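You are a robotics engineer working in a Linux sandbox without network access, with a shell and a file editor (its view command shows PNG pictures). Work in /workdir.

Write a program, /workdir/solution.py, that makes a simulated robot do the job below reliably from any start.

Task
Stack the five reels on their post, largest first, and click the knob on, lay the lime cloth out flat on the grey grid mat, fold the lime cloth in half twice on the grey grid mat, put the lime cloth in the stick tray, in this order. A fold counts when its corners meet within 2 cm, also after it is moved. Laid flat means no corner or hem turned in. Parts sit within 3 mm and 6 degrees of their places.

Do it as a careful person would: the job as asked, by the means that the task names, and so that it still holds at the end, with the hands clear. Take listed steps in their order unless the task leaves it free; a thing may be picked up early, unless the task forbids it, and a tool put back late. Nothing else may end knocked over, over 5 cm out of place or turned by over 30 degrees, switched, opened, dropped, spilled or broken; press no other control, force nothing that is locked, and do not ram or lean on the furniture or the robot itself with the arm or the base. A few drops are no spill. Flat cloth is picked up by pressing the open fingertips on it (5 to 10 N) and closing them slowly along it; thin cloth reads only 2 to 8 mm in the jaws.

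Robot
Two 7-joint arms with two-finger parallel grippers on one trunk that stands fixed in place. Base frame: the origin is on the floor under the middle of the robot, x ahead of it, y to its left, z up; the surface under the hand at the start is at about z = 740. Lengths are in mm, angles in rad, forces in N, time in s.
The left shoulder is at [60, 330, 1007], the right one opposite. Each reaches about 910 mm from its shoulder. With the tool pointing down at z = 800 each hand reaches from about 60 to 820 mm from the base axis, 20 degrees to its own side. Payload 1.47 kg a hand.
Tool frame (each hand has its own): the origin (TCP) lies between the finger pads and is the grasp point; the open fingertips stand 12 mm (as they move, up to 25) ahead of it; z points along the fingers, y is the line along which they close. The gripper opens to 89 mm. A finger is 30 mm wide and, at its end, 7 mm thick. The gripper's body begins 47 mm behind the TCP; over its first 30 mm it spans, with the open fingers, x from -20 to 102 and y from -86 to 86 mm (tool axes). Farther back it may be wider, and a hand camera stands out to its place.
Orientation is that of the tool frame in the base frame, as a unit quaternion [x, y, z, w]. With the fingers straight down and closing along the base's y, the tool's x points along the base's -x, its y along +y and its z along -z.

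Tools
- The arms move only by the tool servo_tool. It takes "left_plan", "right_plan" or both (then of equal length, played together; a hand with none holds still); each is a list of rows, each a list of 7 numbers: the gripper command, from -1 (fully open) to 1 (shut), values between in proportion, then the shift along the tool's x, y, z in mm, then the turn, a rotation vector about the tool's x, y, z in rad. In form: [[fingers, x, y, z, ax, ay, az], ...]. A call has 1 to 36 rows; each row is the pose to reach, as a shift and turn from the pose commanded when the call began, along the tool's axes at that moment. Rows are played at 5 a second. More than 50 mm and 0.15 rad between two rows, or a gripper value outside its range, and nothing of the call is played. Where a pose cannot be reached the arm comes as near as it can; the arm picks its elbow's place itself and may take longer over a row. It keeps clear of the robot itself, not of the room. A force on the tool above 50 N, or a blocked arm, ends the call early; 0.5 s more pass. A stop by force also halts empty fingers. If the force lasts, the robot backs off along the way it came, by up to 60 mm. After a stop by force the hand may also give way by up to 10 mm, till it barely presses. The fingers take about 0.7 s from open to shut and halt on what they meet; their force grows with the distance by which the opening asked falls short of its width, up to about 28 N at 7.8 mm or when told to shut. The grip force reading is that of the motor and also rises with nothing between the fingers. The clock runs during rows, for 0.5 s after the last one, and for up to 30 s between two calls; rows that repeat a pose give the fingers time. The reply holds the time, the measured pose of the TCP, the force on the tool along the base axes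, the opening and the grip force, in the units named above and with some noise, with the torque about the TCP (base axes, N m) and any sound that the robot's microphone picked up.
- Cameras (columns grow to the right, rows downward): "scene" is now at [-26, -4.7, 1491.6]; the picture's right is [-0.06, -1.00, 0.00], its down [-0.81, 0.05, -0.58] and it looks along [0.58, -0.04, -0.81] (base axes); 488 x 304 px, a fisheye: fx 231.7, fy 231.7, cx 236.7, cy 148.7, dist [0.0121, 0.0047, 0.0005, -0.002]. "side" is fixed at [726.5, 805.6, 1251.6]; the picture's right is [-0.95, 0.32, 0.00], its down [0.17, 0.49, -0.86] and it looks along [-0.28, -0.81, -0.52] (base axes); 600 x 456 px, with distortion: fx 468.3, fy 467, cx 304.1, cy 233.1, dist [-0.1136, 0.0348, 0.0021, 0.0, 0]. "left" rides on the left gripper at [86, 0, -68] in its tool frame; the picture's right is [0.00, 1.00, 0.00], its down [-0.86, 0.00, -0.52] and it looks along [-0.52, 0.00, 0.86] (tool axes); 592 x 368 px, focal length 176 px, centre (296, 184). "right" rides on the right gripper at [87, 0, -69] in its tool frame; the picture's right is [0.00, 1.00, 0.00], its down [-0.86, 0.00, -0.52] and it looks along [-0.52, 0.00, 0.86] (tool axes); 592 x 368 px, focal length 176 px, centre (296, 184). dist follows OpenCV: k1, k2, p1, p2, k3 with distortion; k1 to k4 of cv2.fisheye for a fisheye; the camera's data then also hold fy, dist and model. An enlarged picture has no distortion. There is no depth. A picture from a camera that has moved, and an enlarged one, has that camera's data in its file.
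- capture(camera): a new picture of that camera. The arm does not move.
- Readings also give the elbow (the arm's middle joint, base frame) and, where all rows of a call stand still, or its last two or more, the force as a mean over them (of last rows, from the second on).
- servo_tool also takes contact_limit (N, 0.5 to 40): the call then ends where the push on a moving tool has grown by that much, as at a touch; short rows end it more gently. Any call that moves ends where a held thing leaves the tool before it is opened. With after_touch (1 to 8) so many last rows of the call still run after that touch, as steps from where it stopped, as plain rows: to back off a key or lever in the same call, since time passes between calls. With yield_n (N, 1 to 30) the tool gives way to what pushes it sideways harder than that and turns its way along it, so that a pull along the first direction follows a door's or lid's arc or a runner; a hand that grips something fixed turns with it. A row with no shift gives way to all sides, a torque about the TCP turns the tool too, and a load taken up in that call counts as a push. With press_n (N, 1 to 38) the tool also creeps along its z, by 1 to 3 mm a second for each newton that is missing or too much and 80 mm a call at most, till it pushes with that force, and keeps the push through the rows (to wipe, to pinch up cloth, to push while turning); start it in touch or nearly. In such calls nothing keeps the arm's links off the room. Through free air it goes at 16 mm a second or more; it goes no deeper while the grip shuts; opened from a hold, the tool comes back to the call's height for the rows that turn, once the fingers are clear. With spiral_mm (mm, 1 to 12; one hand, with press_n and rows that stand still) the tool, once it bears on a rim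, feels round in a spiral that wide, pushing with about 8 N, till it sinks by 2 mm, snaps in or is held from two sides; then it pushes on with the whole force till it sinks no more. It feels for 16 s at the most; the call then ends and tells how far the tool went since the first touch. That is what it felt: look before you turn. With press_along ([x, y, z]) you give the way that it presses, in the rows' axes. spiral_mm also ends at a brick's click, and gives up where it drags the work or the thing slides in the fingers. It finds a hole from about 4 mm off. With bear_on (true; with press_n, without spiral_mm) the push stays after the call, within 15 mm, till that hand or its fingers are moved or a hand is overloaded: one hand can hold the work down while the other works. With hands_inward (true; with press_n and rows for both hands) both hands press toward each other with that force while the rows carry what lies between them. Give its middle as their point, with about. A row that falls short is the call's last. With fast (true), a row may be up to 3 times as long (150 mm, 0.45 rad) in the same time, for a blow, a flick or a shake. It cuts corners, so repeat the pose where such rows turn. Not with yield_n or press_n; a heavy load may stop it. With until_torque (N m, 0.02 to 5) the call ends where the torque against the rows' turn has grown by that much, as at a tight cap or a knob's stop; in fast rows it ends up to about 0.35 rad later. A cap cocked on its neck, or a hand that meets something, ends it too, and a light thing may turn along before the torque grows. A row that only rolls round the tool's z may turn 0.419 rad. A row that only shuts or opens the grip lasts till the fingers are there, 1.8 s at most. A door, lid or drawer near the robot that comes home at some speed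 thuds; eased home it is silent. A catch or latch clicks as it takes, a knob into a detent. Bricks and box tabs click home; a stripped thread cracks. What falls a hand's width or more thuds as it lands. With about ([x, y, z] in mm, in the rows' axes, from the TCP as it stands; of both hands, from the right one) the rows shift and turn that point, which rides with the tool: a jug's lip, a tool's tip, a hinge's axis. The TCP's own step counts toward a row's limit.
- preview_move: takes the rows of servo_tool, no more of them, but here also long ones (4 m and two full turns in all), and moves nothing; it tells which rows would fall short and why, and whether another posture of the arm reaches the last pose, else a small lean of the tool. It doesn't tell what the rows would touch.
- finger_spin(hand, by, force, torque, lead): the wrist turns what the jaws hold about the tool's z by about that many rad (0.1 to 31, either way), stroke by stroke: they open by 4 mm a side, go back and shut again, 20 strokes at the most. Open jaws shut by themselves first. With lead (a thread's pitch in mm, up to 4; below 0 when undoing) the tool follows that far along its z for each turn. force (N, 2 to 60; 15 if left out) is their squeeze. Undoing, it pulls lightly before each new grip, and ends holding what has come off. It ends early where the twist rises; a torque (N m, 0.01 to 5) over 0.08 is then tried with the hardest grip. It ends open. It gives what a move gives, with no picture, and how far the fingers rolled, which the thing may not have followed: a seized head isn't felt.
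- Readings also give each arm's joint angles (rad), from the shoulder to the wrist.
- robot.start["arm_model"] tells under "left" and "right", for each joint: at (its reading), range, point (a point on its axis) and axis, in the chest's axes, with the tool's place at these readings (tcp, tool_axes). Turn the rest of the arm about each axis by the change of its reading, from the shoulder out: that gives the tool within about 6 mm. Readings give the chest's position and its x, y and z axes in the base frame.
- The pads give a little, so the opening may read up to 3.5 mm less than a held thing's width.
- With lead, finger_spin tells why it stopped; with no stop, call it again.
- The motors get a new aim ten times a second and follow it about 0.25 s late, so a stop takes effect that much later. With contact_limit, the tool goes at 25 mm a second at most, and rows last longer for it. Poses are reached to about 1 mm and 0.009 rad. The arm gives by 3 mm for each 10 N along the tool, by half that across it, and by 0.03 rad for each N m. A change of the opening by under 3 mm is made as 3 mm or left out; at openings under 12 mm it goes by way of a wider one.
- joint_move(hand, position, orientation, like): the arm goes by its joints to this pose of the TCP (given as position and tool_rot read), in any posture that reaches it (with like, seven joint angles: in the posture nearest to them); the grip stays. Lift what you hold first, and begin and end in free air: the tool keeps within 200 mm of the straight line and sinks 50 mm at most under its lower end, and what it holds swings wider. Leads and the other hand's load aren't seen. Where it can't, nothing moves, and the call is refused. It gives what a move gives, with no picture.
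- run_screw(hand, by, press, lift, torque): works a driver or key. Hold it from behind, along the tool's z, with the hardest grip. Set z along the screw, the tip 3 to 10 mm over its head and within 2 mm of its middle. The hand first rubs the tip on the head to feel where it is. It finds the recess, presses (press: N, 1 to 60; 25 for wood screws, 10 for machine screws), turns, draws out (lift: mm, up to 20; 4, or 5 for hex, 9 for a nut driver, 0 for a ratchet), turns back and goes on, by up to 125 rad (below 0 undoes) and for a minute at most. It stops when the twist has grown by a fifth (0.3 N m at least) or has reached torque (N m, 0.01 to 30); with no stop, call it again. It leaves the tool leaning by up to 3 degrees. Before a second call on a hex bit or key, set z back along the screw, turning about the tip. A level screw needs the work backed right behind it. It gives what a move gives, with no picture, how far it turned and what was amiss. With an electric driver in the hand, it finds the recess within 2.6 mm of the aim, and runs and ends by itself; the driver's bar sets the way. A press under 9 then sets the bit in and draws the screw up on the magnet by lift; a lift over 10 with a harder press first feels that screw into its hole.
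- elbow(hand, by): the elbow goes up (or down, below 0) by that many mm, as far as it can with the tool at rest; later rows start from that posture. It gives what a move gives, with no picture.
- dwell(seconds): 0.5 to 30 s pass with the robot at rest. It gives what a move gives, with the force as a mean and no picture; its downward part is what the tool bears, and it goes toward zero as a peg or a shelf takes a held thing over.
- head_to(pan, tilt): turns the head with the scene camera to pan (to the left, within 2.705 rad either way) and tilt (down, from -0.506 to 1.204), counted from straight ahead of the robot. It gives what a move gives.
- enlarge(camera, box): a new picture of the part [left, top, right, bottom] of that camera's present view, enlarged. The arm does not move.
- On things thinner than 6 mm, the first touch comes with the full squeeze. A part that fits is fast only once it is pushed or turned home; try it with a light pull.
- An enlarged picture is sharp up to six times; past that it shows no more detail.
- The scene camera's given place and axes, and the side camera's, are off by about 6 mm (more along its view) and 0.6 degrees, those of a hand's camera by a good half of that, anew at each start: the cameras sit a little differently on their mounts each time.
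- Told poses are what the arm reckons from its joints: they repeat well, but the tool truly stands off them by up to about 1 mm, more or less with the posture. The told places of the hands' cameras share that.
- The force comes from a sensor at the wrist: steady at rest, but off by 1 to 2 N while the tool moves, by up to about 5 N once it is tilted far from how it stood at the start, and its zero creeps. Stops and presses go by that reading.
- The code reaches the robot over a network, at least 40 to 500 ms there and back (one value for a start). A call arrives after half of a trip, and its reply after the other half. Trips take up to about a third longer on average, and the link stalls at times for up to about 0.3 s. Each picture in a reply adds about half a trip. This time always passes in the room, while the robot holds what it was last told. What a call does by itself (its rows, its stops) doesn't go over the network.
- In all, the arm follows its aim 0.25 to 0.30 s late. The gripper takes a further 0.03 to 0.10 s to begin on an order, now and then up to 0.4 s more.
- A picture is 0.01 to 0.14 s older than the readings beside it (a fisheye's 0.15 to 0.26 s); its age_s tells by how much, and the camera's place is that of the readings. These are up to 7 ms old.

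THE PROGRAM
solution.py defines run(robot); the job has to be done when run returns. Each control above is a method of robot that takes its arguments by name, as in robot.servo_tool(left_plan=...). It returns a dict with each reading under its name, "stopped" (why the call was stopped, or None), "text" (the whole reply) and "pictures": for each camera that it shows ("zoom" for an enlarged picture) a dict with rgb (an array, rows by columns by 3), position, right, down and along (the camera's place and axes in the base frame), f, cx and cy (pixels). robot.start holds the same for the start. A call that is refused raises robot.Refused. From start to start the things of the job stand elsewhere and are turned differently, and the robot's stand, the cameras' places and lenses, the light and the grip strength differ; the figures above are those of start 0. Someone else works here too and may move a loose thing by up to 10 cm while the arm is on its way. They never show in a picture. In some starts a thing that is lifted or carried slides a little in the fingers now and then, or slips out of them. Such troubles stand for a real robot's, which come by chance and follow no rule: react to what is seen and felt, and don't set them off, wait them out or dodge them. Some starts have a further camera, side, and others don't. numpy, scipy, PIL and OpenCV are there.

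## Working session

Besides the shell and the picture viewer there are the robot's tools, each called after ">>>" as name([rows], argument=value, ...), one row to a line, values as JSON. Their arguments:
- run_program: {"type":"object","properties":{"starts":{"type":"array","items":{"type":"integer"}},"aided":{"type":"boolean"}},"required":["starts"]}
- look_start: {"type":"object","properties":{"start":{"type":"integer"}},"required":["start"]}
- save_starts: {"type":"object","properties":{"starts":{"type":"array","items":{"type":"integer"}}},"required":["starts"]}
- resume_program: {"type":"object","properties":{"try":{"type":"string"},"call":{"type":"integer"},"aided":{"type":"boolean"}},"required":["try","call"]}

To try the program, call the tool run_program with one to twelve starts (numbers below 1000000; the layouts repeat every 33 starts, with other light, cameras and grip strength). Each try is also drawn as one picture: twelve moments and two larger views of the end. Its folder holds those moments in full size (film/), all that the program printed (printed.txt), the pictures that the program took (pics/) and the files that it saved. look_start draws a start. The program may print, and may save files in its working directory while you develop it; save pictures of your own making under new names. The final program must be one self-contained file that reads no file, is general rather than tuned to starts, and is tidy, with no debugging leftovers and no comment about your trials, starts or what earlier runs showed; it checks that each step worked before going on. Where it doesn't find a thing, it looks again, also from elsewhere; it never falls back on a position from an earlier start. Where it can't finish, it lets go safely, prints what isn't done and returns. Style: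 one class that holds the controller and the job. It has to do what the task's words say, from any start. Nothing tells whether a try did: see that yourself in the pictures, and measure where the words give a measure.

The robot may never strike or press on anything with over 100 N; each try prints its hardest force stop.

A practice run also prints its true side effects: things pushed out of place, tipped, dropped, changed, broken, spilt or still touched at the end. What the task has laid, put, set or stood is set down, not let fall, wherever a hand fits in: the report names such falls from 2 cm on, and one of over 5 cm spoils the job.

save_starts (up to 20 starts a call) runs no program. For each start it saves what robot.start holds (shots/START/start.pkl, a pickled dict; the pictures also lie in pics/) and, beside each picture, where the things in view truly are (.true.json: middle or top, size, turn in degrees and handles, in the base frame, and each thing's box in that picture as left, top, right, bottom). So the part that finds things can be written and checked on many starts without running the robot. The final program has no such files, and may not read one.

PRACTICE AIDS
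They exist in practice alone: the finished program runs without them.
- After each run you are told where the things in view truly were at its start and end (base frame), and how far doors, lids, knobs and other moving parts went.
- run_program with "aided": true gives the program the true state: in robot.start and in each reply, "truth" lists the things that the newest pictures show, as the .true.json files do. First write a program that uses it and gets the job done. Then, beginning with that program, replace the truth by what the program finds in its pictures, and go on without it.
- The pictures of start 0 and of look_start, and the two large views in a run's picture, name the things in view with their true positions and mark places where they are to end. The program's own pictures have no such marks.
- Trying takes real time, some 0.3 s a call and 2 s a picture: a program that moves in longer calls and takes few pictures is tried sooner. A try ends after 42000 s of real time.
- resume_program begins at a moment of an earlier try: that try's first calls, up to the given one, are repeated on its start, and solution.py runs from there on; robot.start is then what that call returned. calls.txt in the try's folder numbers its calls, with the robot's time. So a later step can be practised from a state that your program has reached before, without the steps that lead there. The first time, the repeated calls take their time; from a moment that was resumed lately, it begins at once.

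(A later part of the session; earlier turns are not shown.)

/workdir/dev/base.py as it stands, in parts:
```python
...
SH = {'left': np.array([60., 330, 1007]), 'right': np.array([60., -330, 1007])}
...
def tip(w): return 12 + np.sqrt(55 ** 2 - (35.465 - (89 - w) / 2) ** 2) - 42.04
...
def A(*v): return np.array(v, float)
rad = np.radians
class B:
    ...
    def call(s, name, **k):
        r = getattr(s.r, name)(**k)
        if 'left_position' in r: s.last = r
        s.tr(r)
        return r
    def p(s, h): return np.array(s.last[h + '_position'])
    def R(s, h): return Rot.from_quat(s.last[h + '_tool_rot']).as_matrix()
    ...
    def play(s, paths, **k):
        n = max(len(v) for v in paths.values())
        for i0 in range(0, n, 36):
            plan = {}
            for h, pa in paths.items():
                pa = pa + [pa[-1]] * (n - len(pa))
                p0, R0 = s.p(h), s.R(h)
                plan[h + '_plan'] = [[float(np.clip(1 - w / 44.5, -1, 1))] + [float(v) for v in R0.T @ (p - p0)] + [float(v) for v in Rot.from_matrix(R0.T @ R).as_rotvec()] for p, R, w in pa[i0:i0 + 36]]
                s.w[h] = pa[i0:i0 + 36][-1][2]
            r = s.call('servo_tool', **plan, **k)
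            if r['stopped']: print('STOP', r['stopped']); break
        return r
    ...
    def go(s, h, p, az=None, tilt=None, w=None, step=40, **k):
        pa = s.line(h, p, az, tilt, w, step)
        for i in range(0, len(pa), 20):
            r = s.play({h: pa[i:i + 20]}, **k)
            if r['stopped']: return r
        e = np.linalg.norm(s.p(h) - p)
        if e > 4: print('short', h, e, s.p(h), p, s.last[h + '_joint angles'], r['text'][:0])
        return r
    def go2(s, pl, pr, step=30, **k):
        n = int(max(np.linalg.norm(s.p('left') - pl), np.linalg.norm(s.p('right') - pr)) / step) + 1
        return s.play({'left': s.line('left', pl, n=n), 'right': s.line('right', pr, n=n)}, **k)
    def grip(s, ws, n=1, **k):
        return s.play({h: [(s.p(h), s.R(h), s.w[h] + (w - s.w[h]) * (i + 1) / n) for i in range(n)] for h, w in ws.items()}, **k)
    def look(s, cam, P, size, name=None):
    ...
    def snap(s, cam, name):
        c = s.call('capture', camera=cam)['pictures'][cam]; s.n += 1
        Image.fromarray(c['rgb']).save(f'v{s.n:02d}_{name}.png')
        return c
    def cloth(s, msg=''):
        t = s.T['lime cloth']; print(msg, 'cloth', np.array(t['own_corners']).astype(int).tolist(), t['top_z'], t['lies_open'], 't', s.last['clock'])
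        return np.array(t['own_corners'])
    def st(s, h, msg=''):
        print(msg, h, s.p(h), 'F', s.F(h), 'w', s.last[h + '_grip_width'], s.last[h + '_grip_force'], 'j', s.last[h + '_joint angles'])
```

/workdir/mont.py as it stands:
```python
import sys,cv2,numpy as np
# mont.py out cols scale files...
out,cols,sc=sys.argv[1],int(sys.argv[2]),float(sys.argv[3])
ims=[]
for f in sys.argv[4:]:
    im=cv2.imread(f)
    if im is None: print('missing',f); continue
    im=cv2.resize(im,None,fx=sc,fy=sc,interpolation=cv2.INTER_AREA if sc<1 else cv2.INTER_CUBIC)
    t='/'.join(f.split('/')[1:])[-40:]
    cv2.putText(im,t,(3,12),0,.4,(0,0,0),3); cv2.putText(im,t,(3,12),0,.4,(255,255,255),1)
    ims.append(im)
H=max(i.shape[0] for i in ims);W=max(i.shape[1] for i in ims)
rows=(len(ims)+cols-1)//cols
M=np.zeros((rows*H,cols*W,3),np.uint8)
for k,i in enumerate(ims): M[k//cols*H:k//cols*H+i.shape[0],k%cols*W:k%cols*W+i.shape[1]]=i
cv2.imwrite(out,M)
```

>>> run_program(starts=[0], aided=true)

```text
start 0: the program ran to its end; ended at 53 s after 35 calls; force stops 0; side effects: none; picture: runs/004_start0/film.png
truly, at the start (base frame, mm): ribbon post middle [324.0, 98.0, 794.0], turned 93.0 degrees; purple satin reel middle [602.0, -403.0, 748.0], turned -164.0 degrees; orange satin reel middle [531.0, 229.0, 748.0], turned 4.0 degrees; red satin reel middle [585.0, -292.0, 748.0], turned 173.0 degrees; teal satin reel middle [460.0, 216.0, 748.0], turned -11.0 degrees; pink satin reel middle [362.0, -7.0, 748.0], turned -25.0 degrees; post knob middle [659.0, -323.0, 750.0], turned 85.0 degrees; lime cloth middle [669.0, -48.0, 742.0], its own corners [[505.0, 102.0, 743.0], [520.0, -200.0, 743.0], [823.0, -191.0, 743.0], [808.0, 111.0, 745.0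]], 100% lying open; grey grid mat top [635.0, -55.0, 742.0], turned 90.0 degrees; stick tray top [735.0, 290.0, 744.0], turned -85.0 degrees; stick tray middle [735.0, 290.0, 752.0], turned -85.0 degrees
truly, at the end (base frame, mm): ribbon post middle [324.0, 98.0, 794.0], turned 93.0 degrees; purple satin reel middle [602.0, -403.0, 748.0], turned -164.0 degrees; orange satin reel middle [531.0, 229.0, 748.0], turned 4.0 degrees; red satin reel middle [585.0, -292.0, 748.0], turned 173.0 degrees; teal satin reel middle [460.0, 216.0, 748.0], turned -11.0 degrees; pink satin reel middle [362.0, -7.0, 748.0], turned -25.0 degrees; post knob middle [659.0, -323.0, 750.0], turned 85.0 degrees; lime cloth middle [664.0, -50.0, 742.0], its own corners [[507.0, 99.0, 743.0], [520.0, -198.0, 743.0], [814.0, -197.0, 743.0], [806.0, 106.0, 745.0]], 100% lying open; grey grid mat top [635.0, -55.0, 742.0], turned 90.0 degrees; stick tray top [735.0, 290.0, 744.0], turned -85.0 degrees; stick tray middle [735.0, 290.0, 752.0], turned -85.0 degrees
was asked; the commanded pose now lies on the row's line, as far along as the tool got
touch left [527.5  83.8 768.9] F [ 0.2 -0.2  0.6] w 23.4 0.0 j [0.6, 0.489, -0.12, 2.005, 0.098, 0.649, 1.983]
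press left [528.6  83.3 768.5] F [-1.5  1.4  8.8] w 23.4 0.3 j [0.6, 0.492, -0.12, 2.004, 0.098, 0.648, 1.983]
shut left [528.4  83.6 767.7] F [-1.1  1.3  7.3] w 0.0 22.9 j [0.602, 0.494, -0.122, 2.002, 0.096, 0.649, 1.984]
 angles: [1.014, 0.546, -0.735, 2.089, 0.571, 0.705, -0.098]
right_elbow: [187.8, -190.8, 1237.0]
left joints allow a turn about the tool's z of: [5.76, -1.571]
chest position: [-0.2, -0.0, 1007.1]
chest axes: [[1.0, 0.0, 0.0001], [0.0, 1.0, 0.0], [-0.0001, 0.0, 1.0]]
head pan, tilt: [-0.061, 0.949]
STOP stopped in row 5 (right hand): the force on the tool changed by as much as was asked; the commanded pose now lies on the row's line, as far along as the tool got
touch right [ 541.4 -181.3  769. ] F [0.1 0.1 0.6] w 24.1 0.1 j [1.004, 0.559, -0.724, 2.086, 0.581, 0.698, -0.105]
press right [ 542.  -181.   768.7] F [-1.  -0.6  7.2] w 24.1 0.1 j [1.002, 0.56, -0.723, 2.086, 0.581, 0.695, -0.105]
shut right [ 542.5 -180.9  768. ] F [ 0.4 -0.3  6.4] w 0.0 22.7 j [1.002, 0.564, -0.721, 2.082, 0.578, 0.695, -0.103]
ngles: [1.002, 0.564, -0.721, 2.082, 0.578, 0.695, -0.103]
right_elbow: [191.2, -188.9, 1234.2]
right joints allow a turn about the tool's z of: [3.491, -4.014]
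chest position: [-0.2, -0.0, 1007.1]
chest axes: [[1.0, 0.0, 0.0001], [0.0, 1.0, 0.0], [-0.0001, 0.0, 1.0]]
head pan, tilt: [-0.061, 0.949]
up left [528.3  83.9 807.3] F [-0.3  0.  -0.1] w 0.0 23.1 j [0.614, 0.41, -0.136, 1.997, 0.077, 0.733, 1.998]
up right [ 540.4 -181.6  803.9] F [ 0.1 -0.1 -0.2] w 0.0 22.8 j [1.052, 0.478, -0.785, 2.087, 0.487, 0.761, -0.044]
 cloth [[507, 99, 743], [520, -198, 743], [814, -197, 743], [806, 106, 745]] 746.0 1.0 t 36.5
53.912983655929565
 cloth [[507, 99, 743], [520, -198, 743], [814, -197, 743], [806, 106, 745]] 746.0 1.0 t 41.8
 cloth [[507, 99, 743], [520, -198, 743], [814, -197, 743], [806, 106, 745]] 746.0 1.0 t 44.6
end left [739.4  91.9 844.5] F [0.2 0.5 0.4] w 0.0 22.5 j [0.36, 1.274, -0.115, 0.384, 0.108, 1.485, 1.883]
end right [ 759.  -173.3  835.9] F [ 0.  -0.3  0.1] w 0.0 22.8 j [0.63, 0.969, -0.658, 1.192, 0.583, 0.958, -0.035]
 cloth [[507, 99, 743], [520, -198, 743], [814, -197, 743], [806, 106, 745]] 746.0 1.0 t 47.5
 cloth [[507, 99, 743], [520, -198, 743], [814, -197, 743], [806, 106, 745]] 746.0 1.0 t 51.5
65.91756987571716
```

```bash
cd /workdir; R=runs/004_start0; head -12 $R/printed.txt | cut -c1-220; python3 mont.py pics/m.png 3 0.9 $R/v0[1-9]*.png
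```

```text
 cloth [[505, 102, 743], [520, -200, 743], [823, -191, 743], [808, 111, 745]] 745.0 1.0 t 0.0
 left [527.8  84.4 774.7] F [0.1 0.1 0.1] w 23.4 0.0 j [0.6, 0.476, -0.122, 2.005, 0.094, 0.663, 1.984]
 right [ 540.2 -181.   773.1] F [ 0.1 -0.2  0. ] w 24.1 0.1 j [1.014, 0.548, -0.735, 2.089, 0.572, 0.705, -0.098]
STOP stopped in row 5 (left hand): the force on the tool changed by as much as was asked; the commanded pose now lies on the row's line, as far along as the tool got
touch left [527.5  83.8 768.9] F [ 0.2 -0.2  0.6] w 23.4 0.0 j [0.6, 0.489, -0.12, 2.005, 0.098, 0.649, 1.983]
press left [528.6  83.3 768.5] F [-1.5  1.4  8.8] w 23.4 0.3 j [0.6, 0.492, -0.12, 2.004, 0.098, 0.648, 1.983]
shut left [528.4  83.6 767.7] F [-1.1  1.3  7.3] w 0.0 22.9 j [0.602, 0.494, -0.122, 2.002, 0.096, 0.649, 1.984]
 angles: [1.014, 0.546, -0.735, 2.089, 0.571, 0.705, -0.098]
right_elbow: [187.8, -190.8, 1237.0]
left joints allow a turn about the tool's z of: [5.76, -1.571]
chest position: [-0.2, -0.0, 1007.1]
chest axes: [[1.0, 0.0, 0.0001], [0.0, 1.0, 0.0], [-0.0001, 0.0, 1.0]]
```

View /workdir/pics/m.png

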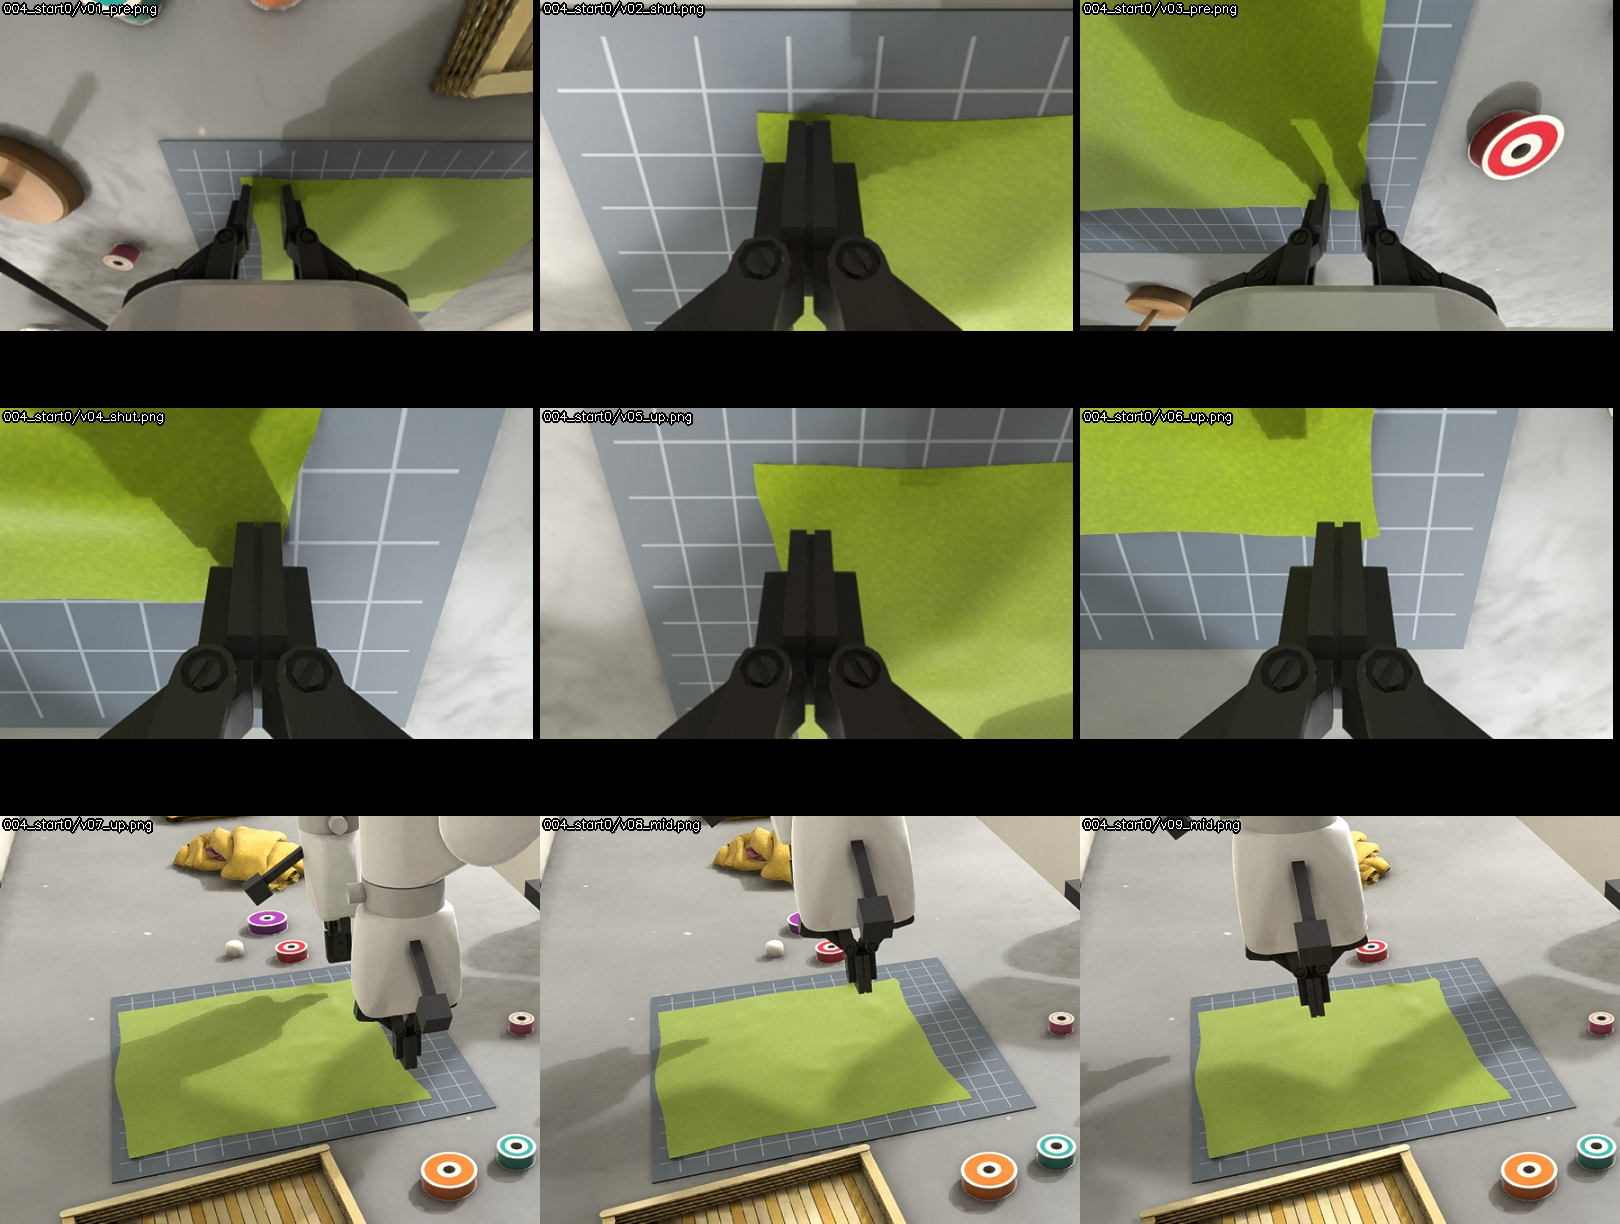

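```bash
cd /workdir; cat > dev/e2.py <<'E'
def pinch(b, h, xy, az, w, n, f, tilt=0., zs=743):
    t0 = time.time()
    b.go(h, [xy[0], xy[1], 830], az, tilt, w)
    b.go(h, [xy[0], xy[1], zs + tip(w) + 2])
    b.grip({h: w}, 4, press_n=f); b.st(h, 'press')
    ws = list(np.linspace(w, 14, n + 1)[1:]) + [0] if n else [0]
    b.play({h: [(b.p(h), b.R(h), q) for q in ws]}, press_n=f); b.st(h, 'shut')
    print('real', time.time() - t0)
def run(robot):
    b = B(robot); t0 = time.time()
    C = b.cloth()
    ex = (C[3] - C[0]); ex[2] = 0; ex /= np.linalg.norm(ex); ey = A(-ex[1], ex[0], 0)
    b.go('left', [400, 330, 1000])
    h = 'right'
    for xy, az, w, n, f in [(C[1] + ex * 20 + ey * 35, 0, 50, 5, 7), (C[1] + ex * 200 + ey * 35, 0, 36, 5, 7), (C[1] + ex * 20 + ey * 180, 0, 89, 8, 7), (C[1] + ex * 110 + ey * 100, 0, 36, 0, 9)]:
        print('---', xy, az, w, n, f)
        pinch(b, h, xy, rad(az), w, n, f)
        b.look(h, b.p(h) - [0, 0, 20], 140, 'shut')
        b.go(h, b.p(h) + [0, 0, 40], step=10); b.st(h, 'up')
        b.look(h, b.p(h) - [0, 0, 20], 140, 'up')
        b.look('side', b.p(h) - [0, 0, 30], 250, 'up')
        b.go(h, b.p(h) - [0, 0, 36], step=10)
        b.grip({h: 40}, 1)
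        b.go(h, b.p(h) + [0, 0, 70], step=20)
        b.snap(h, 'rel'); b.cloth()
    print(time.time() - t0)
E
sed -i "s/print('STOP', r\['stopped'\])/print('STOP', r['stopped'][:70])/; s/, 'j', s.last\[h + '_joint angles'\])/)/" dev/base.py
cat dev/base.py dev/e2.py > solution.py
```

```text
(no output)
```

>>> run_program(starts=[0], aided=true)

```text
start 0: the program ran to its end; ended at 89 s after 58 calls; force stops 0; side effects: none; picture: runs/005_start0/film.png
truly, at the start (base frame, mm): ribbon post middle [324.0, 98.0, 794.0], turned 93.0 degrees; purple satin reel middle [602.0, -403.0, 748.0], turned -164.0 degrees; orange satin reel middle [531.0, 229.0, 748.0], turned 4.0 degrees; red satin reel middle [585.0, -292.0, 748.0], turned 173.0 degrees; teal satin reel middle [460.0, 216.0, 748.0], turned -11.0 degrees; pink satin reel middle [362.0, -7.0, 748.0], turned -25.0 degrees; post knob middle [659.0, -323.0, 750.0], turned 85.0 degrees; lime cloth middle [669.0, -48.0, 742.0], its own corners [[505.0, 102.0, 743.0], [520.0, -200.0, 743.0], [823.0, -191.0, 743.0], [808.0, 111.0, 745.0]], 100% lying open; grey grid mat top [635.0, -55.0, 742.0], turned 90.0 degrees; stick tray top [735.0, 290.0, 744.0], turned -85.0 degrees; stick tray middle [735.0, 290.0, 752.0], turned -85.0 degrees
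truly, at the end (base frame, mm): ribbon post middle [324.0, 98.0, 794.0], turned 93.0 degrees; purple satin reel middle [602.0, -403.0, 748.0], turned -164.0 degrees; orange satin reel middle [531.0, 229.0, 748.0], turned 4.0 degrees; red satin reel middle [585.0, -292.0, 748.0], turned 173.0 degrees; teal satin reel middle [460.0, 216.0, 748.0], turned -11.0 degrees; pink satin reel middle [362.0, -7.0, 748.0], turned -25.0 degrees; post knob middle [659.0, -323.0, 750.0], turned 85.0 degrees; lime cloth middle [647.0, -63.0, 746.0], its own corners [[487.0, 46.0, 743.0], [490.0, -135.0, 743.0], [776.0, -219.0, 743.0], [786.0, 82.0, 745.0]], 86% lying open; grey grid mat top [635.0, -55.0, 742.0], turned 90.0 degrees; stick tray top [735.0, 290.0, 744.0], turned -85.0 degrees; red tape gun middle [466.0, 594.0, 769.0], turned 10.0 degrees; stick tray middle [735.0, 290.0, 752.0], turned -85.0 degrees; shipping label middle [702.0, 575.0, 815.0], turned -90.0 degrees
 cloth [[505, 102, 743], [520, -200, 743], [823, -191, 743], [808, 111, 745]] 745.0 1.0 t 0.0
--- [ 539.  -164.4  743. ] 0 50 5 7
press right [ 539.1 -164.   766.5] F [-1.8 -0.8  7.6] w 50.4 1.4
shut right [ 539.9 -165.3  768.3] F [ 0.4 -1.4  6.8] w 2.1 27.7
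real 13.61496376991272
short right 4.56289381861993 [ 538.  -164.2  804.3] [ 539.9 -165.3  808.3] [1.148, 0.529, -0.862, 2.063, 0.559, 0.799, -0.052] 
up right [ 538.  -164.2  804.3] F [ 0.7 -0.3  0. ] w 2.1 27.8
 cloth [[491, 81, 743], [517, -201, 743], [818, -197, 743], [794, 105, 745]] 754.0 1.0 t 24.0
--- [ 718.9 -159.1  743. ] 0 36 5 7
press right [ 719.7 -159.2  768.2] F [-1.9 -0.9  8. ] w 36.4 1.2
shut right [ 720.3 -159.7  768.1] F [ 0.5 -0.5  5.8] w 2.1 27.9
real 10.481021642684937
short right 5.853204250664761 [ 718.6 -159.6  802.5] [ 720.3 -159.7  808.1] [0.627, 1.037, -0.668, 1.11, 0.613, 1.18, -0.016] 
up right [ 718.6 -159.6  802.5] F [ 0.4  0.1 -0.3] w 2.1 27.9
 cloth [[503, 74, 743], [526, -222, 743], [812, -218, 743], [807, 82, 745]] 756.0 1.0 t 41.9
--- [534.6 -19.5 743. ] 0 89 8 7
press right [535.1 -17.3 755.6] F [-1.7 -1.1  8.9] w 89.2 1.2
shut right [535.6 -18.  768.4] F [-0.9 -1.5  7.2] w 4.9 2.9
real 34.700382471084595
short right 4.698936049788278 [534.  -18.4 804. ] [535.6 -18.  808.4] [1.185, 0.656, -0.7, 1.792, 0.522, 0.894, 0.244] 
up right [534.  -18.4 804. ] F [ 0.3 -0.5 -0.1] w 2.4 28.4
 cloth [[492, 41, 743], [497, -173, 743], [791, -209, 743], [783, 90, 745]] 771.0 0.88 t 67.1
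--- [627.  -96.8 743. ] 0 36 0 9
press right [628.5 -97.2 767.9] F [-1.2 -1.2  9.7] w 36.0 1.3
shut right [629.7 -97.1 768.3] F [-0.1 -0.3  9.2] w 4.9 3.6
real 18.693259716033936
short right 6.900724599634433 [626.9 -97.4 802. ] [629.7 -97.1 808.3] [0.904, 0.792, -0.668, 1.562, 0.555, 0.986, 0.066] 
up right [626.9 -97.4 802. ] F [ 0.6 -0.2  0. ] w 1.8 28.2
 cloth [[487, 46, 743], [490, -135, 743], [776, -219, 743], [786, 82, 745]] 768.0 0.86 t 88.7
181.9253568649292
```

```bash
cd /workdir; R=runs/005_start0; python3 mont.py pics/m.png 4 0.75 $R/v*.png; cat $R/calls.txt | head -16 | tr '\n' ';'
```

```text
1 2.3 s servo_tool;2 7.1 s servo_tool;3 8.9 s servo_tool;4 10.3 s servo_tool;5 12.0 s servo_tool;6 14.6 s servo_tool;7 14.9 s capture;8 15.4 s enlarge;9 17.6 s servo_tool;10 18.0 s capture;11 18.4 s enlarge;12 19.0 s enlarge;13 20.9 s servo_tool;14 22.4 s servo_tool;15 24.0 s servo_tool;16 24.3 s capture;
```

View /workdir/pics/m.png

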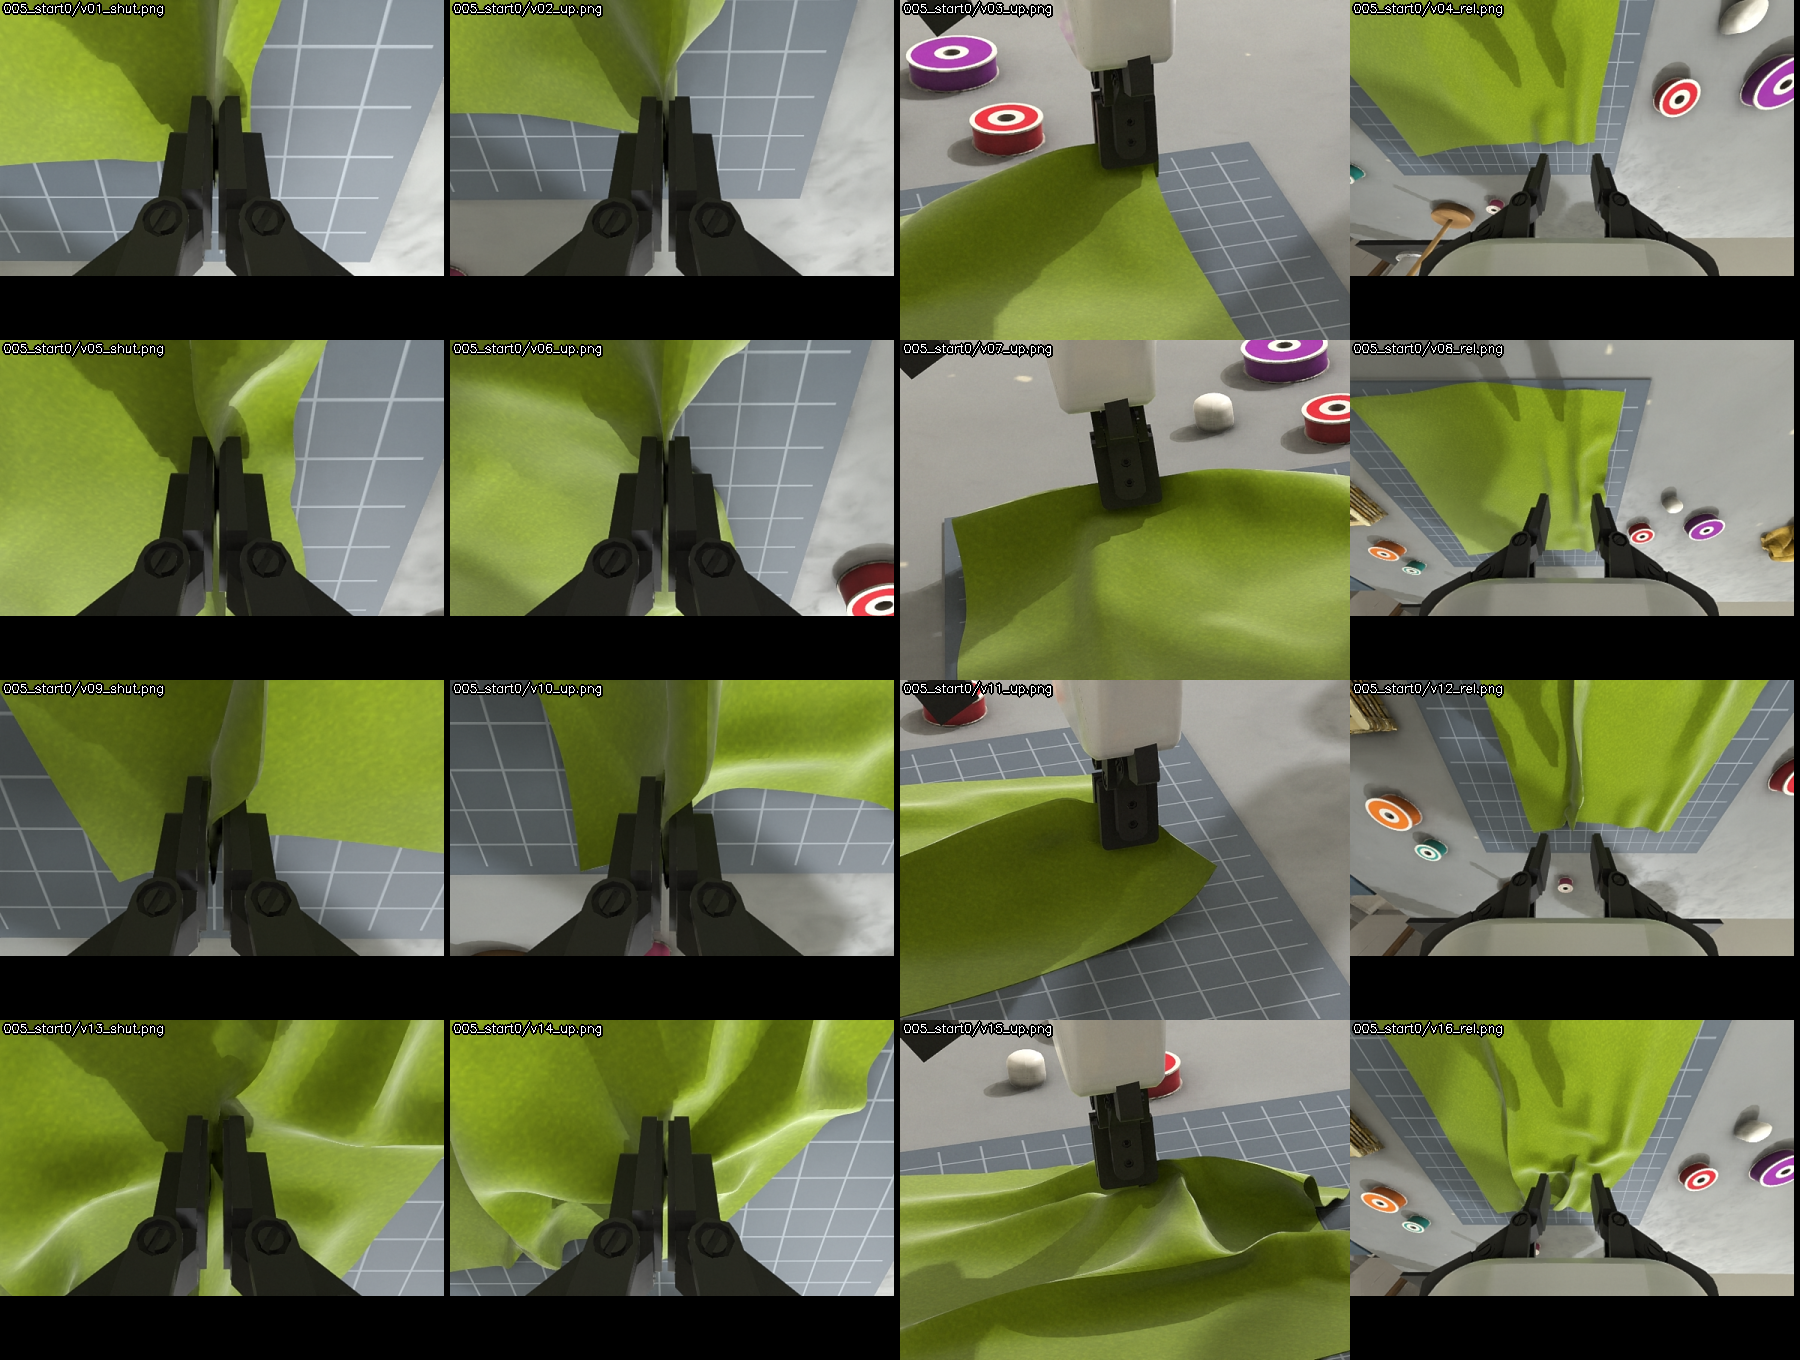

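```bash
cd /workdir
cat >> dev/base.py <<'E'
def rot(axis, a): return Rot.from_rotvec(np.array(axis, float) * a).as_matrix()
def seg(p0, R0, p1, R1, w, n):
    rv = Rot.from_matrix(R0.T @ R1).as_rotvec()
    return [(p0 + (p1 - p0) * u, R0 @ Rot.from_rotvec(rv * u).as_matrix(), w) for u in np.arange(1, n + 1) / n]
def tips(b, T, step=12, **k):
    """T: hand -> list of (tip point, R)"""
    cur = {h: (b.p(h) + b.R(h)[:, 2] * tip(b.w[h]), b.R(h)) for h in T}
    paths = {h: [] for h in T}
    for i in range(len(next(iter(T.values())))):
        n = int(max(max(np.linalg.norm(T[h][i][0] - cur[h][0]) / step, Rot.from_matrix(cur[h][1].T @ T[h][i][1]).magnitude() / .1) for h in T)) + 1
        for h in T:
            paths[h] += [(p - R[:, 2] * tip(w), R, w) for p, R, w in seg(*cur[h], *T[h][i], b.w[h], n)]
            cur[h] = T[h][i]
    r = b.play(paths, **k)
    for h in T:
        e = b.p(h) - paths[h][-1][0]
        if np.linalg.norm(e) > 3: print('off', h, e)
    return r
def pinch(b, G, f=7, zs=743, n=4):
    """G: hand -> (xy, az, w)"""
    for h, (xy, az, w) in G.items():
        b.go(h, [xy[0], xy[1], max(870, b.p(h)[2])], az, 0, w)
        b.go(h, [xy[0], xy[1], zs + tip(w) + 2])
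    b.grip({h: g[2] for h, g in G.items()}, 4, press_n=f)
    for h in G: b.st(h, 'press')
    b.play({h: [(b.p(h), b.R(h), q) for q in list(np.linspace(g[2], 14, n + 1)[1:]) + [0, 0]] for h, g in G.items()}, press_n=f)
    for h in G: b.st(h, 'shut')
def truth(b, msg=''):
    b.call('capture', camera='side'); return b.cloth(msg)
E
cat > dev/e3.py <<'E'
def run(robot):
    b = B(robot); t0 = time.time()
    C = b.cloth()
    ex = (C[3] - C[0]); ex[2] = 0; ex /= np.linalg.norm(ex); ey = A(-ex[1], ex[0], 0)
    a = np.arctan2(ex[1], ex[0])
    pinch(b, {'left': (C[0] - ey * 18 + ex * 30, a + np.pi / 2, 40), 'right': (C[1] + ey * 18 + ex * 20, a - np.pi / 2, 44)})
    for h in SH: b.look(h, b.p(h) - [0, 0, 20], 140, 'shut')
    P = {h: b.p(h) * A(1, 1, 0) + A(0, 0, 743) for h in SH}; R = {h: b.R(h) for h in SH}
    truth(b)
    tips(b, {h: [(P[h] + A(0, 0, 60), R[h]), (P[h] + A(0, 0, 170), R[h])] for h in SH})
    for h in SH: b.st(h, 'up'); b.look(h, b.p(h) - [0, 0, 20], 200, 'up')
    b.look('side', [600, -50, 800], 500, 'up'); C = truth(b, 'up')
    far = {'left': C[3] - ey * 18, 'right': C[2] + ey * 18}
    Z = lambda p, z: A(p[0], p[1], 743 + z)
    Rt = {h: rot(ey, rad(20)) @ R[h] for h in SH}
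    tips(b, {h: [(Z(P[h] * .5 + far[h] * .5, 120), R[h]), (Z(far[h] - ex * 40, 60), Rt[h])] for h in SH})
    b.look('side', [600, -50, 780], 400, 'mid'); truth(b, 'mid')
    tips(b, {h: [(Z(far[h] - ex * 28, 14), Rt[h])] for h in SH})
    b.look('side', [600, -50, 780], 400, 'end'); truth(b, 'end')
    for h in SH: b.st(h, 'end'); b.look(h, b.p(h) - [0, 0, 20], 140, 'end')
    b.grip({h: 45 for h in SH}, 3)
    b.go2(b.p('left') + [0, 0, 80], b.p('right') + [0, 0, 80], step=15)
    b.look('side', [600, -50, 780], 400, 'rel'); truth(b, 'rel')
    for h in SH: b.look(h, far[h], 140, 'rel')
    print(time.time() - t0)
E
cat dev/base.py dev/e3.py > solution.py
```

```text
(no output)
```

>>> run_program(starts=[0], aided=true)

```text
start 0: the program crashed; ended at 55 s after 32 calls; force stops 0; side effects: none; picture: runs/006_start0/film.png
truly, at the start (base frame, mm): ribbon post middle [324.0, 98.0, 794.0], turned 93.0 degrees; purple satin reel middle [602.0, -403.0, 748.0], turned -164.0 degrees; orange satin reel middle [531.0, 229.0, 748.0], turned 4.0 degrees; red satin reel middle [585.0, -292.0, 748.0], turned 173.0 degrees; teal satin reel middle [460.0, 216.0, 748.0], turned -11.0 degrees; pink satin reel middle [362.0, -7.0, 748.0], turned -25.0 degrees; post knob middle [659.0, -323.0, 750.0], turned 85.0 degrees; lime cloth middle [669.0, -48.0, 742.0], its own corners [[505.0, 102.0, 743.0], [520.0, -200.0, 743.0], [823.0, -191.0, 743.0], [808.0, 111.0, 745.0]], 100% lying open; grey grid mat top [635.0, -55.0, 742.0], turned 90.0 degrees; stick tray top [735.0, 290.0, 744.0], turned -85.0 degrees; stick tray middle [735.0, 290.0, 752.0], turned -85.0 degrees
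truly, at the end (base frame, mm): ribbon post middle [324.0, 98.0, 794.0], turned 93.0 degrees; purple satin reel middle [602.0, -403.0, 748.0], turned -164.0 degrees; orange satin reel middle [531.0, 229.0, 748.0], turned 4.0 degrees; red satin reel middle [585.0, -292.0, 748.0], turned 173.0 degrees; teal satin reel middle [460.0, 216.0, 748.0], turned -11.0 degrees; pink satin reel middle [362.0, -7.0, 748.0], turned -25.0 degrees; lime cloth middle [636.0, -38.0, 745.0], its own corners [[641.0, 112.0, 745.0], [659.0, -180.0, 745.0], [704.0, -184.0, 743.0], [683.0, 118.0, 744.0]], 47% lying open; grey grid mat top [635.0, -55.0, 742.0], turned 90.0 degrees; stick tray top [735.0, 290.0, 744.0], turned -85.0 degrees; stick tray middle [735.0, 290.0, 752.0], turned -85.0 degrees
 cloth [[505, 102, 743], [520, -200, 743], [823, -191, 743], [808, 111, 745]] 745.0 1.0 t 0.0
press left [537.4  84.  767.4] F [-1.4  1.4  8.1] w 39.9 1.2
press right [ 541.3 -182.4  766.3] F [-0.4 -0.8  7.8] w 45.1 1.5
shut left [537.7  83.1 768.1] F [ 0.6 -0.3  5.1] w 2.1 28.2
shut right [ 540.8 -182.2  768.4] F [-0.6  0.2  8.8] w 3.8 4.7
 cloth [[525, 100, 742], [540, -198, 743], [808, -191, 743], [790, 111, 745]] 756.0 0.96 t 32.0
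off left [-1.   1.3 -4.4]
off right [-0.1 -0.2 -4.7]
up left [536.5  84.4 932.8] F [ 0.2  0.  -0.2] w 2.1 27.5
up right [ 540.5 -182.4  932.5] F [ 0.1  0.1 -0.1] w 2.1 28.1
up cloth [[532, 102, 895], [540, -198, 907], [706, -184, 743], [683, 118, 745]] 920.0 0.58 t 38.4
mid cloth [[632, 116, 795], [665, -182, 802], [704, -184, 743], [683, 118, 745]] 814.0 0.46 t 45.7
off left [-3.5  0.1 11.5]
off right [-7.7 -1.4 22.3]
end cloth [[643, 116, 759], [670, -184, 778], [704, -184, 743], [683, 118, 745]] 791.0 0.47 t 48.9
end left [660.1  99.5 791.3] F [ 0.1 -0.4 -0.3] w 2.1 27.9
end right [ 677.9 -168.   802.1] F [ 0.1  0.8 -0.3] w 2.1 28.4
Traceback (most recent call last):
  File "solution.py", line 140, in run
    b.go2(b.p('left') + [0, 0, 80], b.p('right') + [0, 0, 80], step=15)
    ~~~~~^^^^^^^^^^^^^^^^^^^^^^^^^^^^^^^^^^^^^^^^^^^^^^^^^^^^^^^^^^^^^^
  File "solution.py", line 65, in go2
    return s.play({'left': s.line('left', pl, n=n), 'right': s.line('right', pr, n=n)}, **k)
           ~~~~~~^^^^^^^^^^^^^^^^^^^^^^^^^^^^^^^^^^^^^^^^^^^^^^^^^^^^^^^^^^^^^^^^^^^^^^^^^^^
  File "solution.py", line 43, in play
    r = s.call('servo_tool', **plan, **k)
  File "solution.py", line 24, in call
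    r = getattr(s.r, name)(**k)
Refused: row 1 steps farther than a row can; nothing moved
```

```bash
cd /workdir; R=$(ls -d runs/* | tail -1); python3 mont.py pics/m.png 3 0.9 $R/v*.png
```

```text
(no output)
```

View /workdir/pics/m.png

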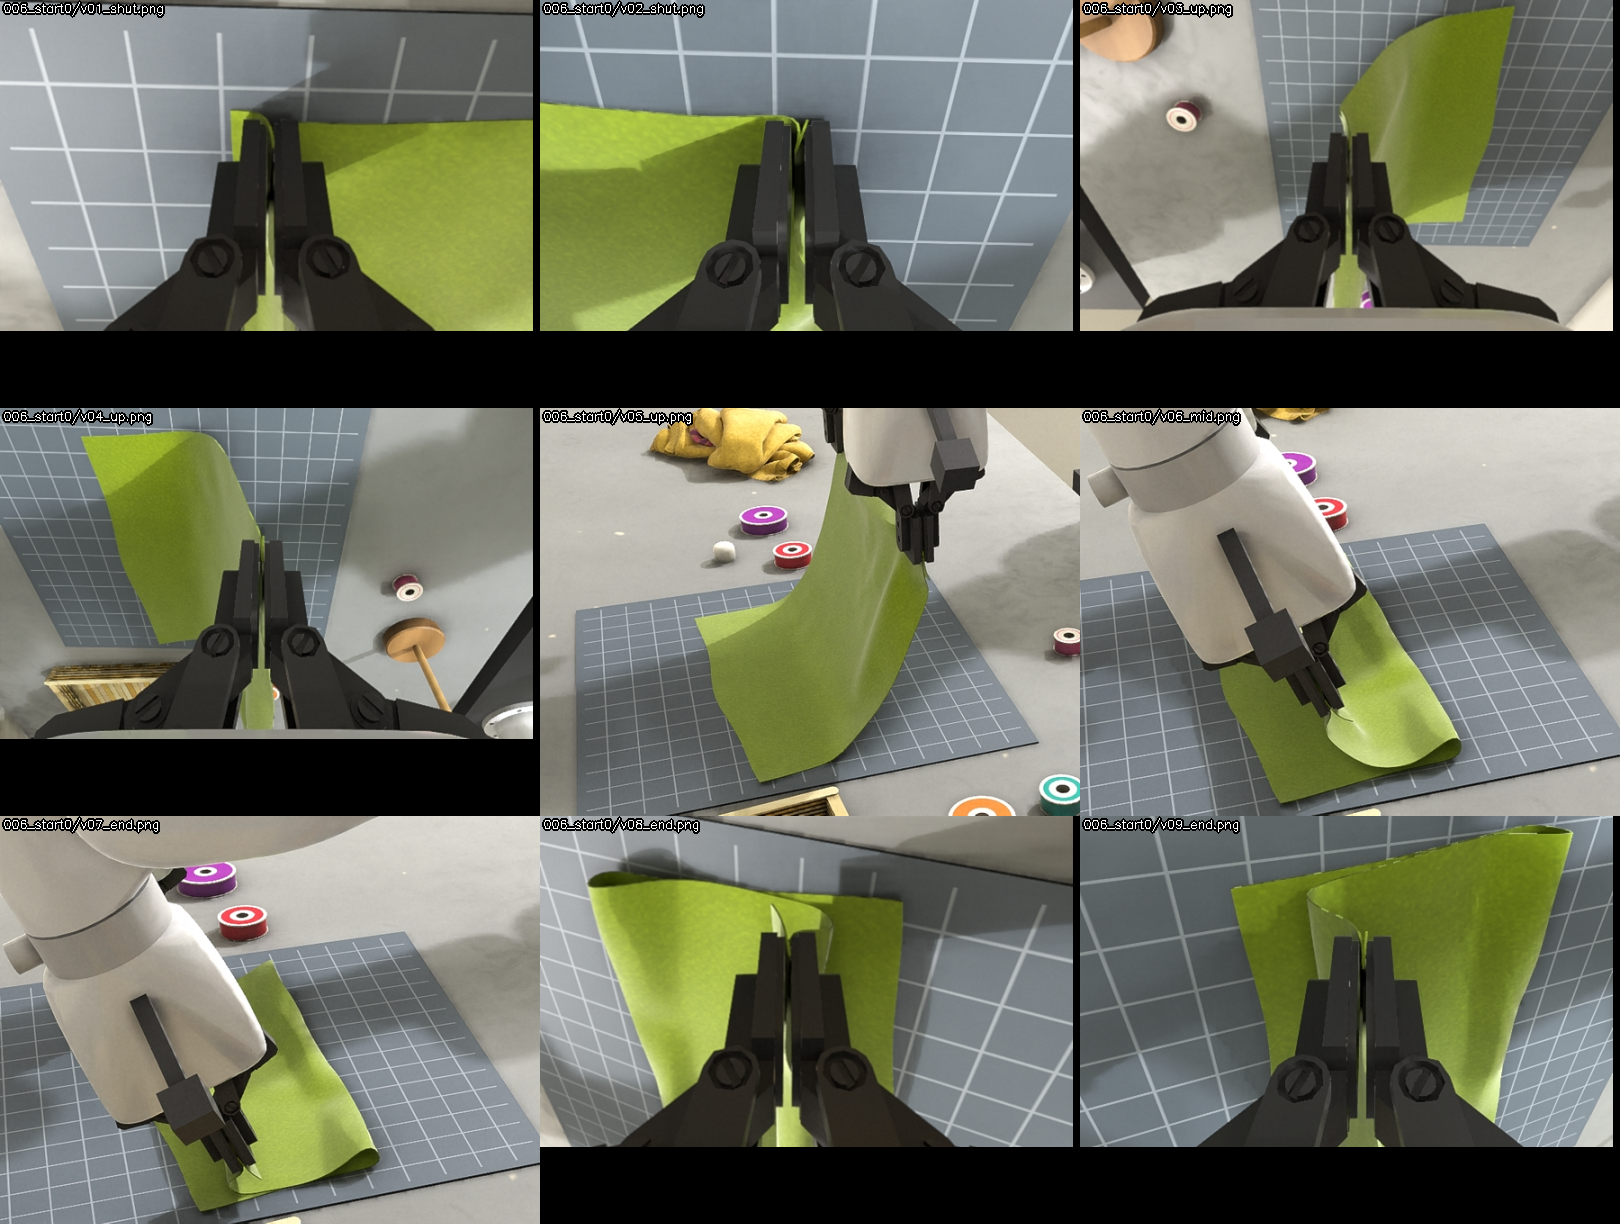

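```bash
cd /workdir; cat -n runs/006_start0/calls.txt | cut -c1-60 | tr '\n\t' '; ' | sed 's/  */ /g'; cat > dev/e4.py <<'E'
def run(robot):
    b = B(robot); t0 = time.time()
    truth(b)
    b.look('side', [600, -50, 780], 400, 'open')
    for h in SH: b.look(h, b.p(h) - [0, 0, 20], 140, 'open')
    tips(b, {h: [(b.p(h) + b.R(h)[:, 2] * tip(45) + [0, 0, 70], b.R(h))] for h in SH})
    b.look('side', [600, -50, 780], 400, 'rel'); C = truth(b, 'rel')
    b.look('left', C[3], 140, 'rel'); b.look('right', C[2], 140, 'rel')
    print(time.time() - t0)
E
cat dev/base.py dev/e4.py > solution.py
```

```text
 1 1 4.7 s servo_tool; 2 2 8.9 s servo_tool; 3 3 11.2 s servo_tool; 4 4 16.0 s servo_tool; 5 5 20.3 s servo_tool; 6 6 22.5 s servo_tool; 7 7 24.1 s servo_tool; 8 8 32.0 s servo_tool; 9 9 32.3 s capture; 10 10 32.8 s enlarge; 11 11 33.3 s capture; 12 12 33.8 s enlarge; 13 13 34.4 s capture; 14 14 38.4 s servo_tool; 15 15 38.7 s capture; 16 16 39.1 s enlarge; 17 17 39.7 s capture; 18 18 40.2 s enlarge; 19 19 41.0 s enlarge; 20 20 41.6 s capture; 21 21 45.7 s servo_tool; 22 22 46.0 s enlarge; 23 23 46.6 s capture; 24 24 48.9 s servo_tool; 25 25 49.2 s enlarge; 26 26 49.8 s capture; 27 27 50.3 s capture; 28 28 50.7 s enlarge; 29 29 51.3 s capture; 30 30 51.8 s enlarge; 31 31 54.0 s servo_tool;
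```

>>> resume_program(try="006_start0", call=32, aided=true)

```text
refused: call: 1 to 31 in that try
```

```bash
cd /workdir; R=$(ls -d runs/* | tail -1); python3 mont.py pics/m.png 3 0.9 $R/v*.png
```

```text
(no output)
```

>>> resume_program(try="006_start0", call=31, aided=true)

```text
start 0: the program ran to its end; ended at 63 s after 15 calls; force stops 0; side effects: none; picture: runs/007_start0/film.png
truly, at the start (base frame, mm): ribbon post middle [324.0, 98.0, 794.0], turned 93.0 degrees; purple satin reel middle [602.0, -403.0, 748.0], turned -164.0 degrees; orange satin reel middle [531.0, 229.0, 748.0], turned 4.0 degrees; red satin reel middle [585.0, -292.0, 748.0], turned 173.0 degrees; teal satin reel middle [460.0, 216.0, 748.0], turned -11.0 degrees; pink satin reel middle [362.0, -7.0, 748.0], turned -25.0 degrees; post knob middle [659.0, -323.0, 750.0], turned 85.0 degrees; lime cloth middle [669.0, -48.0, 742.0], its own corners [[505.0, 102.0, 743.0], [520.0, -200.0, 743.0], [823.0, -191.0, 743.0], [808.0, 111.0, 745.0]], 100% lying open; grey grid mat top [635.0, -55.0, 742.0], turned 90.0 degrees; stick tray top [735.0, 290.0, 744.0], turned -85.0 degrees; stick tray middle [735.0, 290.0, 752.0], turned -85.0 degrees
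truly, at the end (base frame, mm): ribbon post middle [324.0, 98.0, 794.0], turned 93.0 degrees; purple satin reel middle [602.0, -403.0, 748.0], turned -164.0 degrees; orange satin reel middle [531.0, 229.0, 748.0], turned 4.0 degrees; red satin reel middle [585.0, -292.0, 748.0], turned 173.0 degrees; teal satin reel middle [460.0, 216.0, 748.0], turned -11.0 degrees; pink satin reel middle [362.0, -7.0, 748.0], turned -25.0 degrees; lime cloth middle [636.0, -38.0, 745.0], its own corners [[641.0, 112.0, 745.0], [659.0, -180.0, 745.0], [704.0, -184.0, 743.0], [683.0, 118.0, 744.0]], 47% lying open; grey grid mat top [635.0, -55.0, 742.0], turned 90.0 degrees; stick tray top [735.0, 290.0, 744.0], turned -85.0 degrees; stick tray middle [735.0, 290.0, 752.0], turned -85.0 degrees
 cloth [[641, 112, 745], [659, -180, 745], [704, -184, 743], [683, 118, 744]] 761.0 0.47 t 54.0
off left [ -1.7   0.3 -46.9]
off right [ -3.    0.6 -34.1]
rel cloth [[641, 112, 745], [659, -180, 745], [704, -184, 743], [683, 118, 744]] 761.0 0.47 t 59.5
10.32291316986084
```

```bash
cd /workdir; R=$(ls -d runs/* | tail -1); python3 mont.py pics/m.png 3 0.8 $R/v*.png
```

```text
(no output)
```

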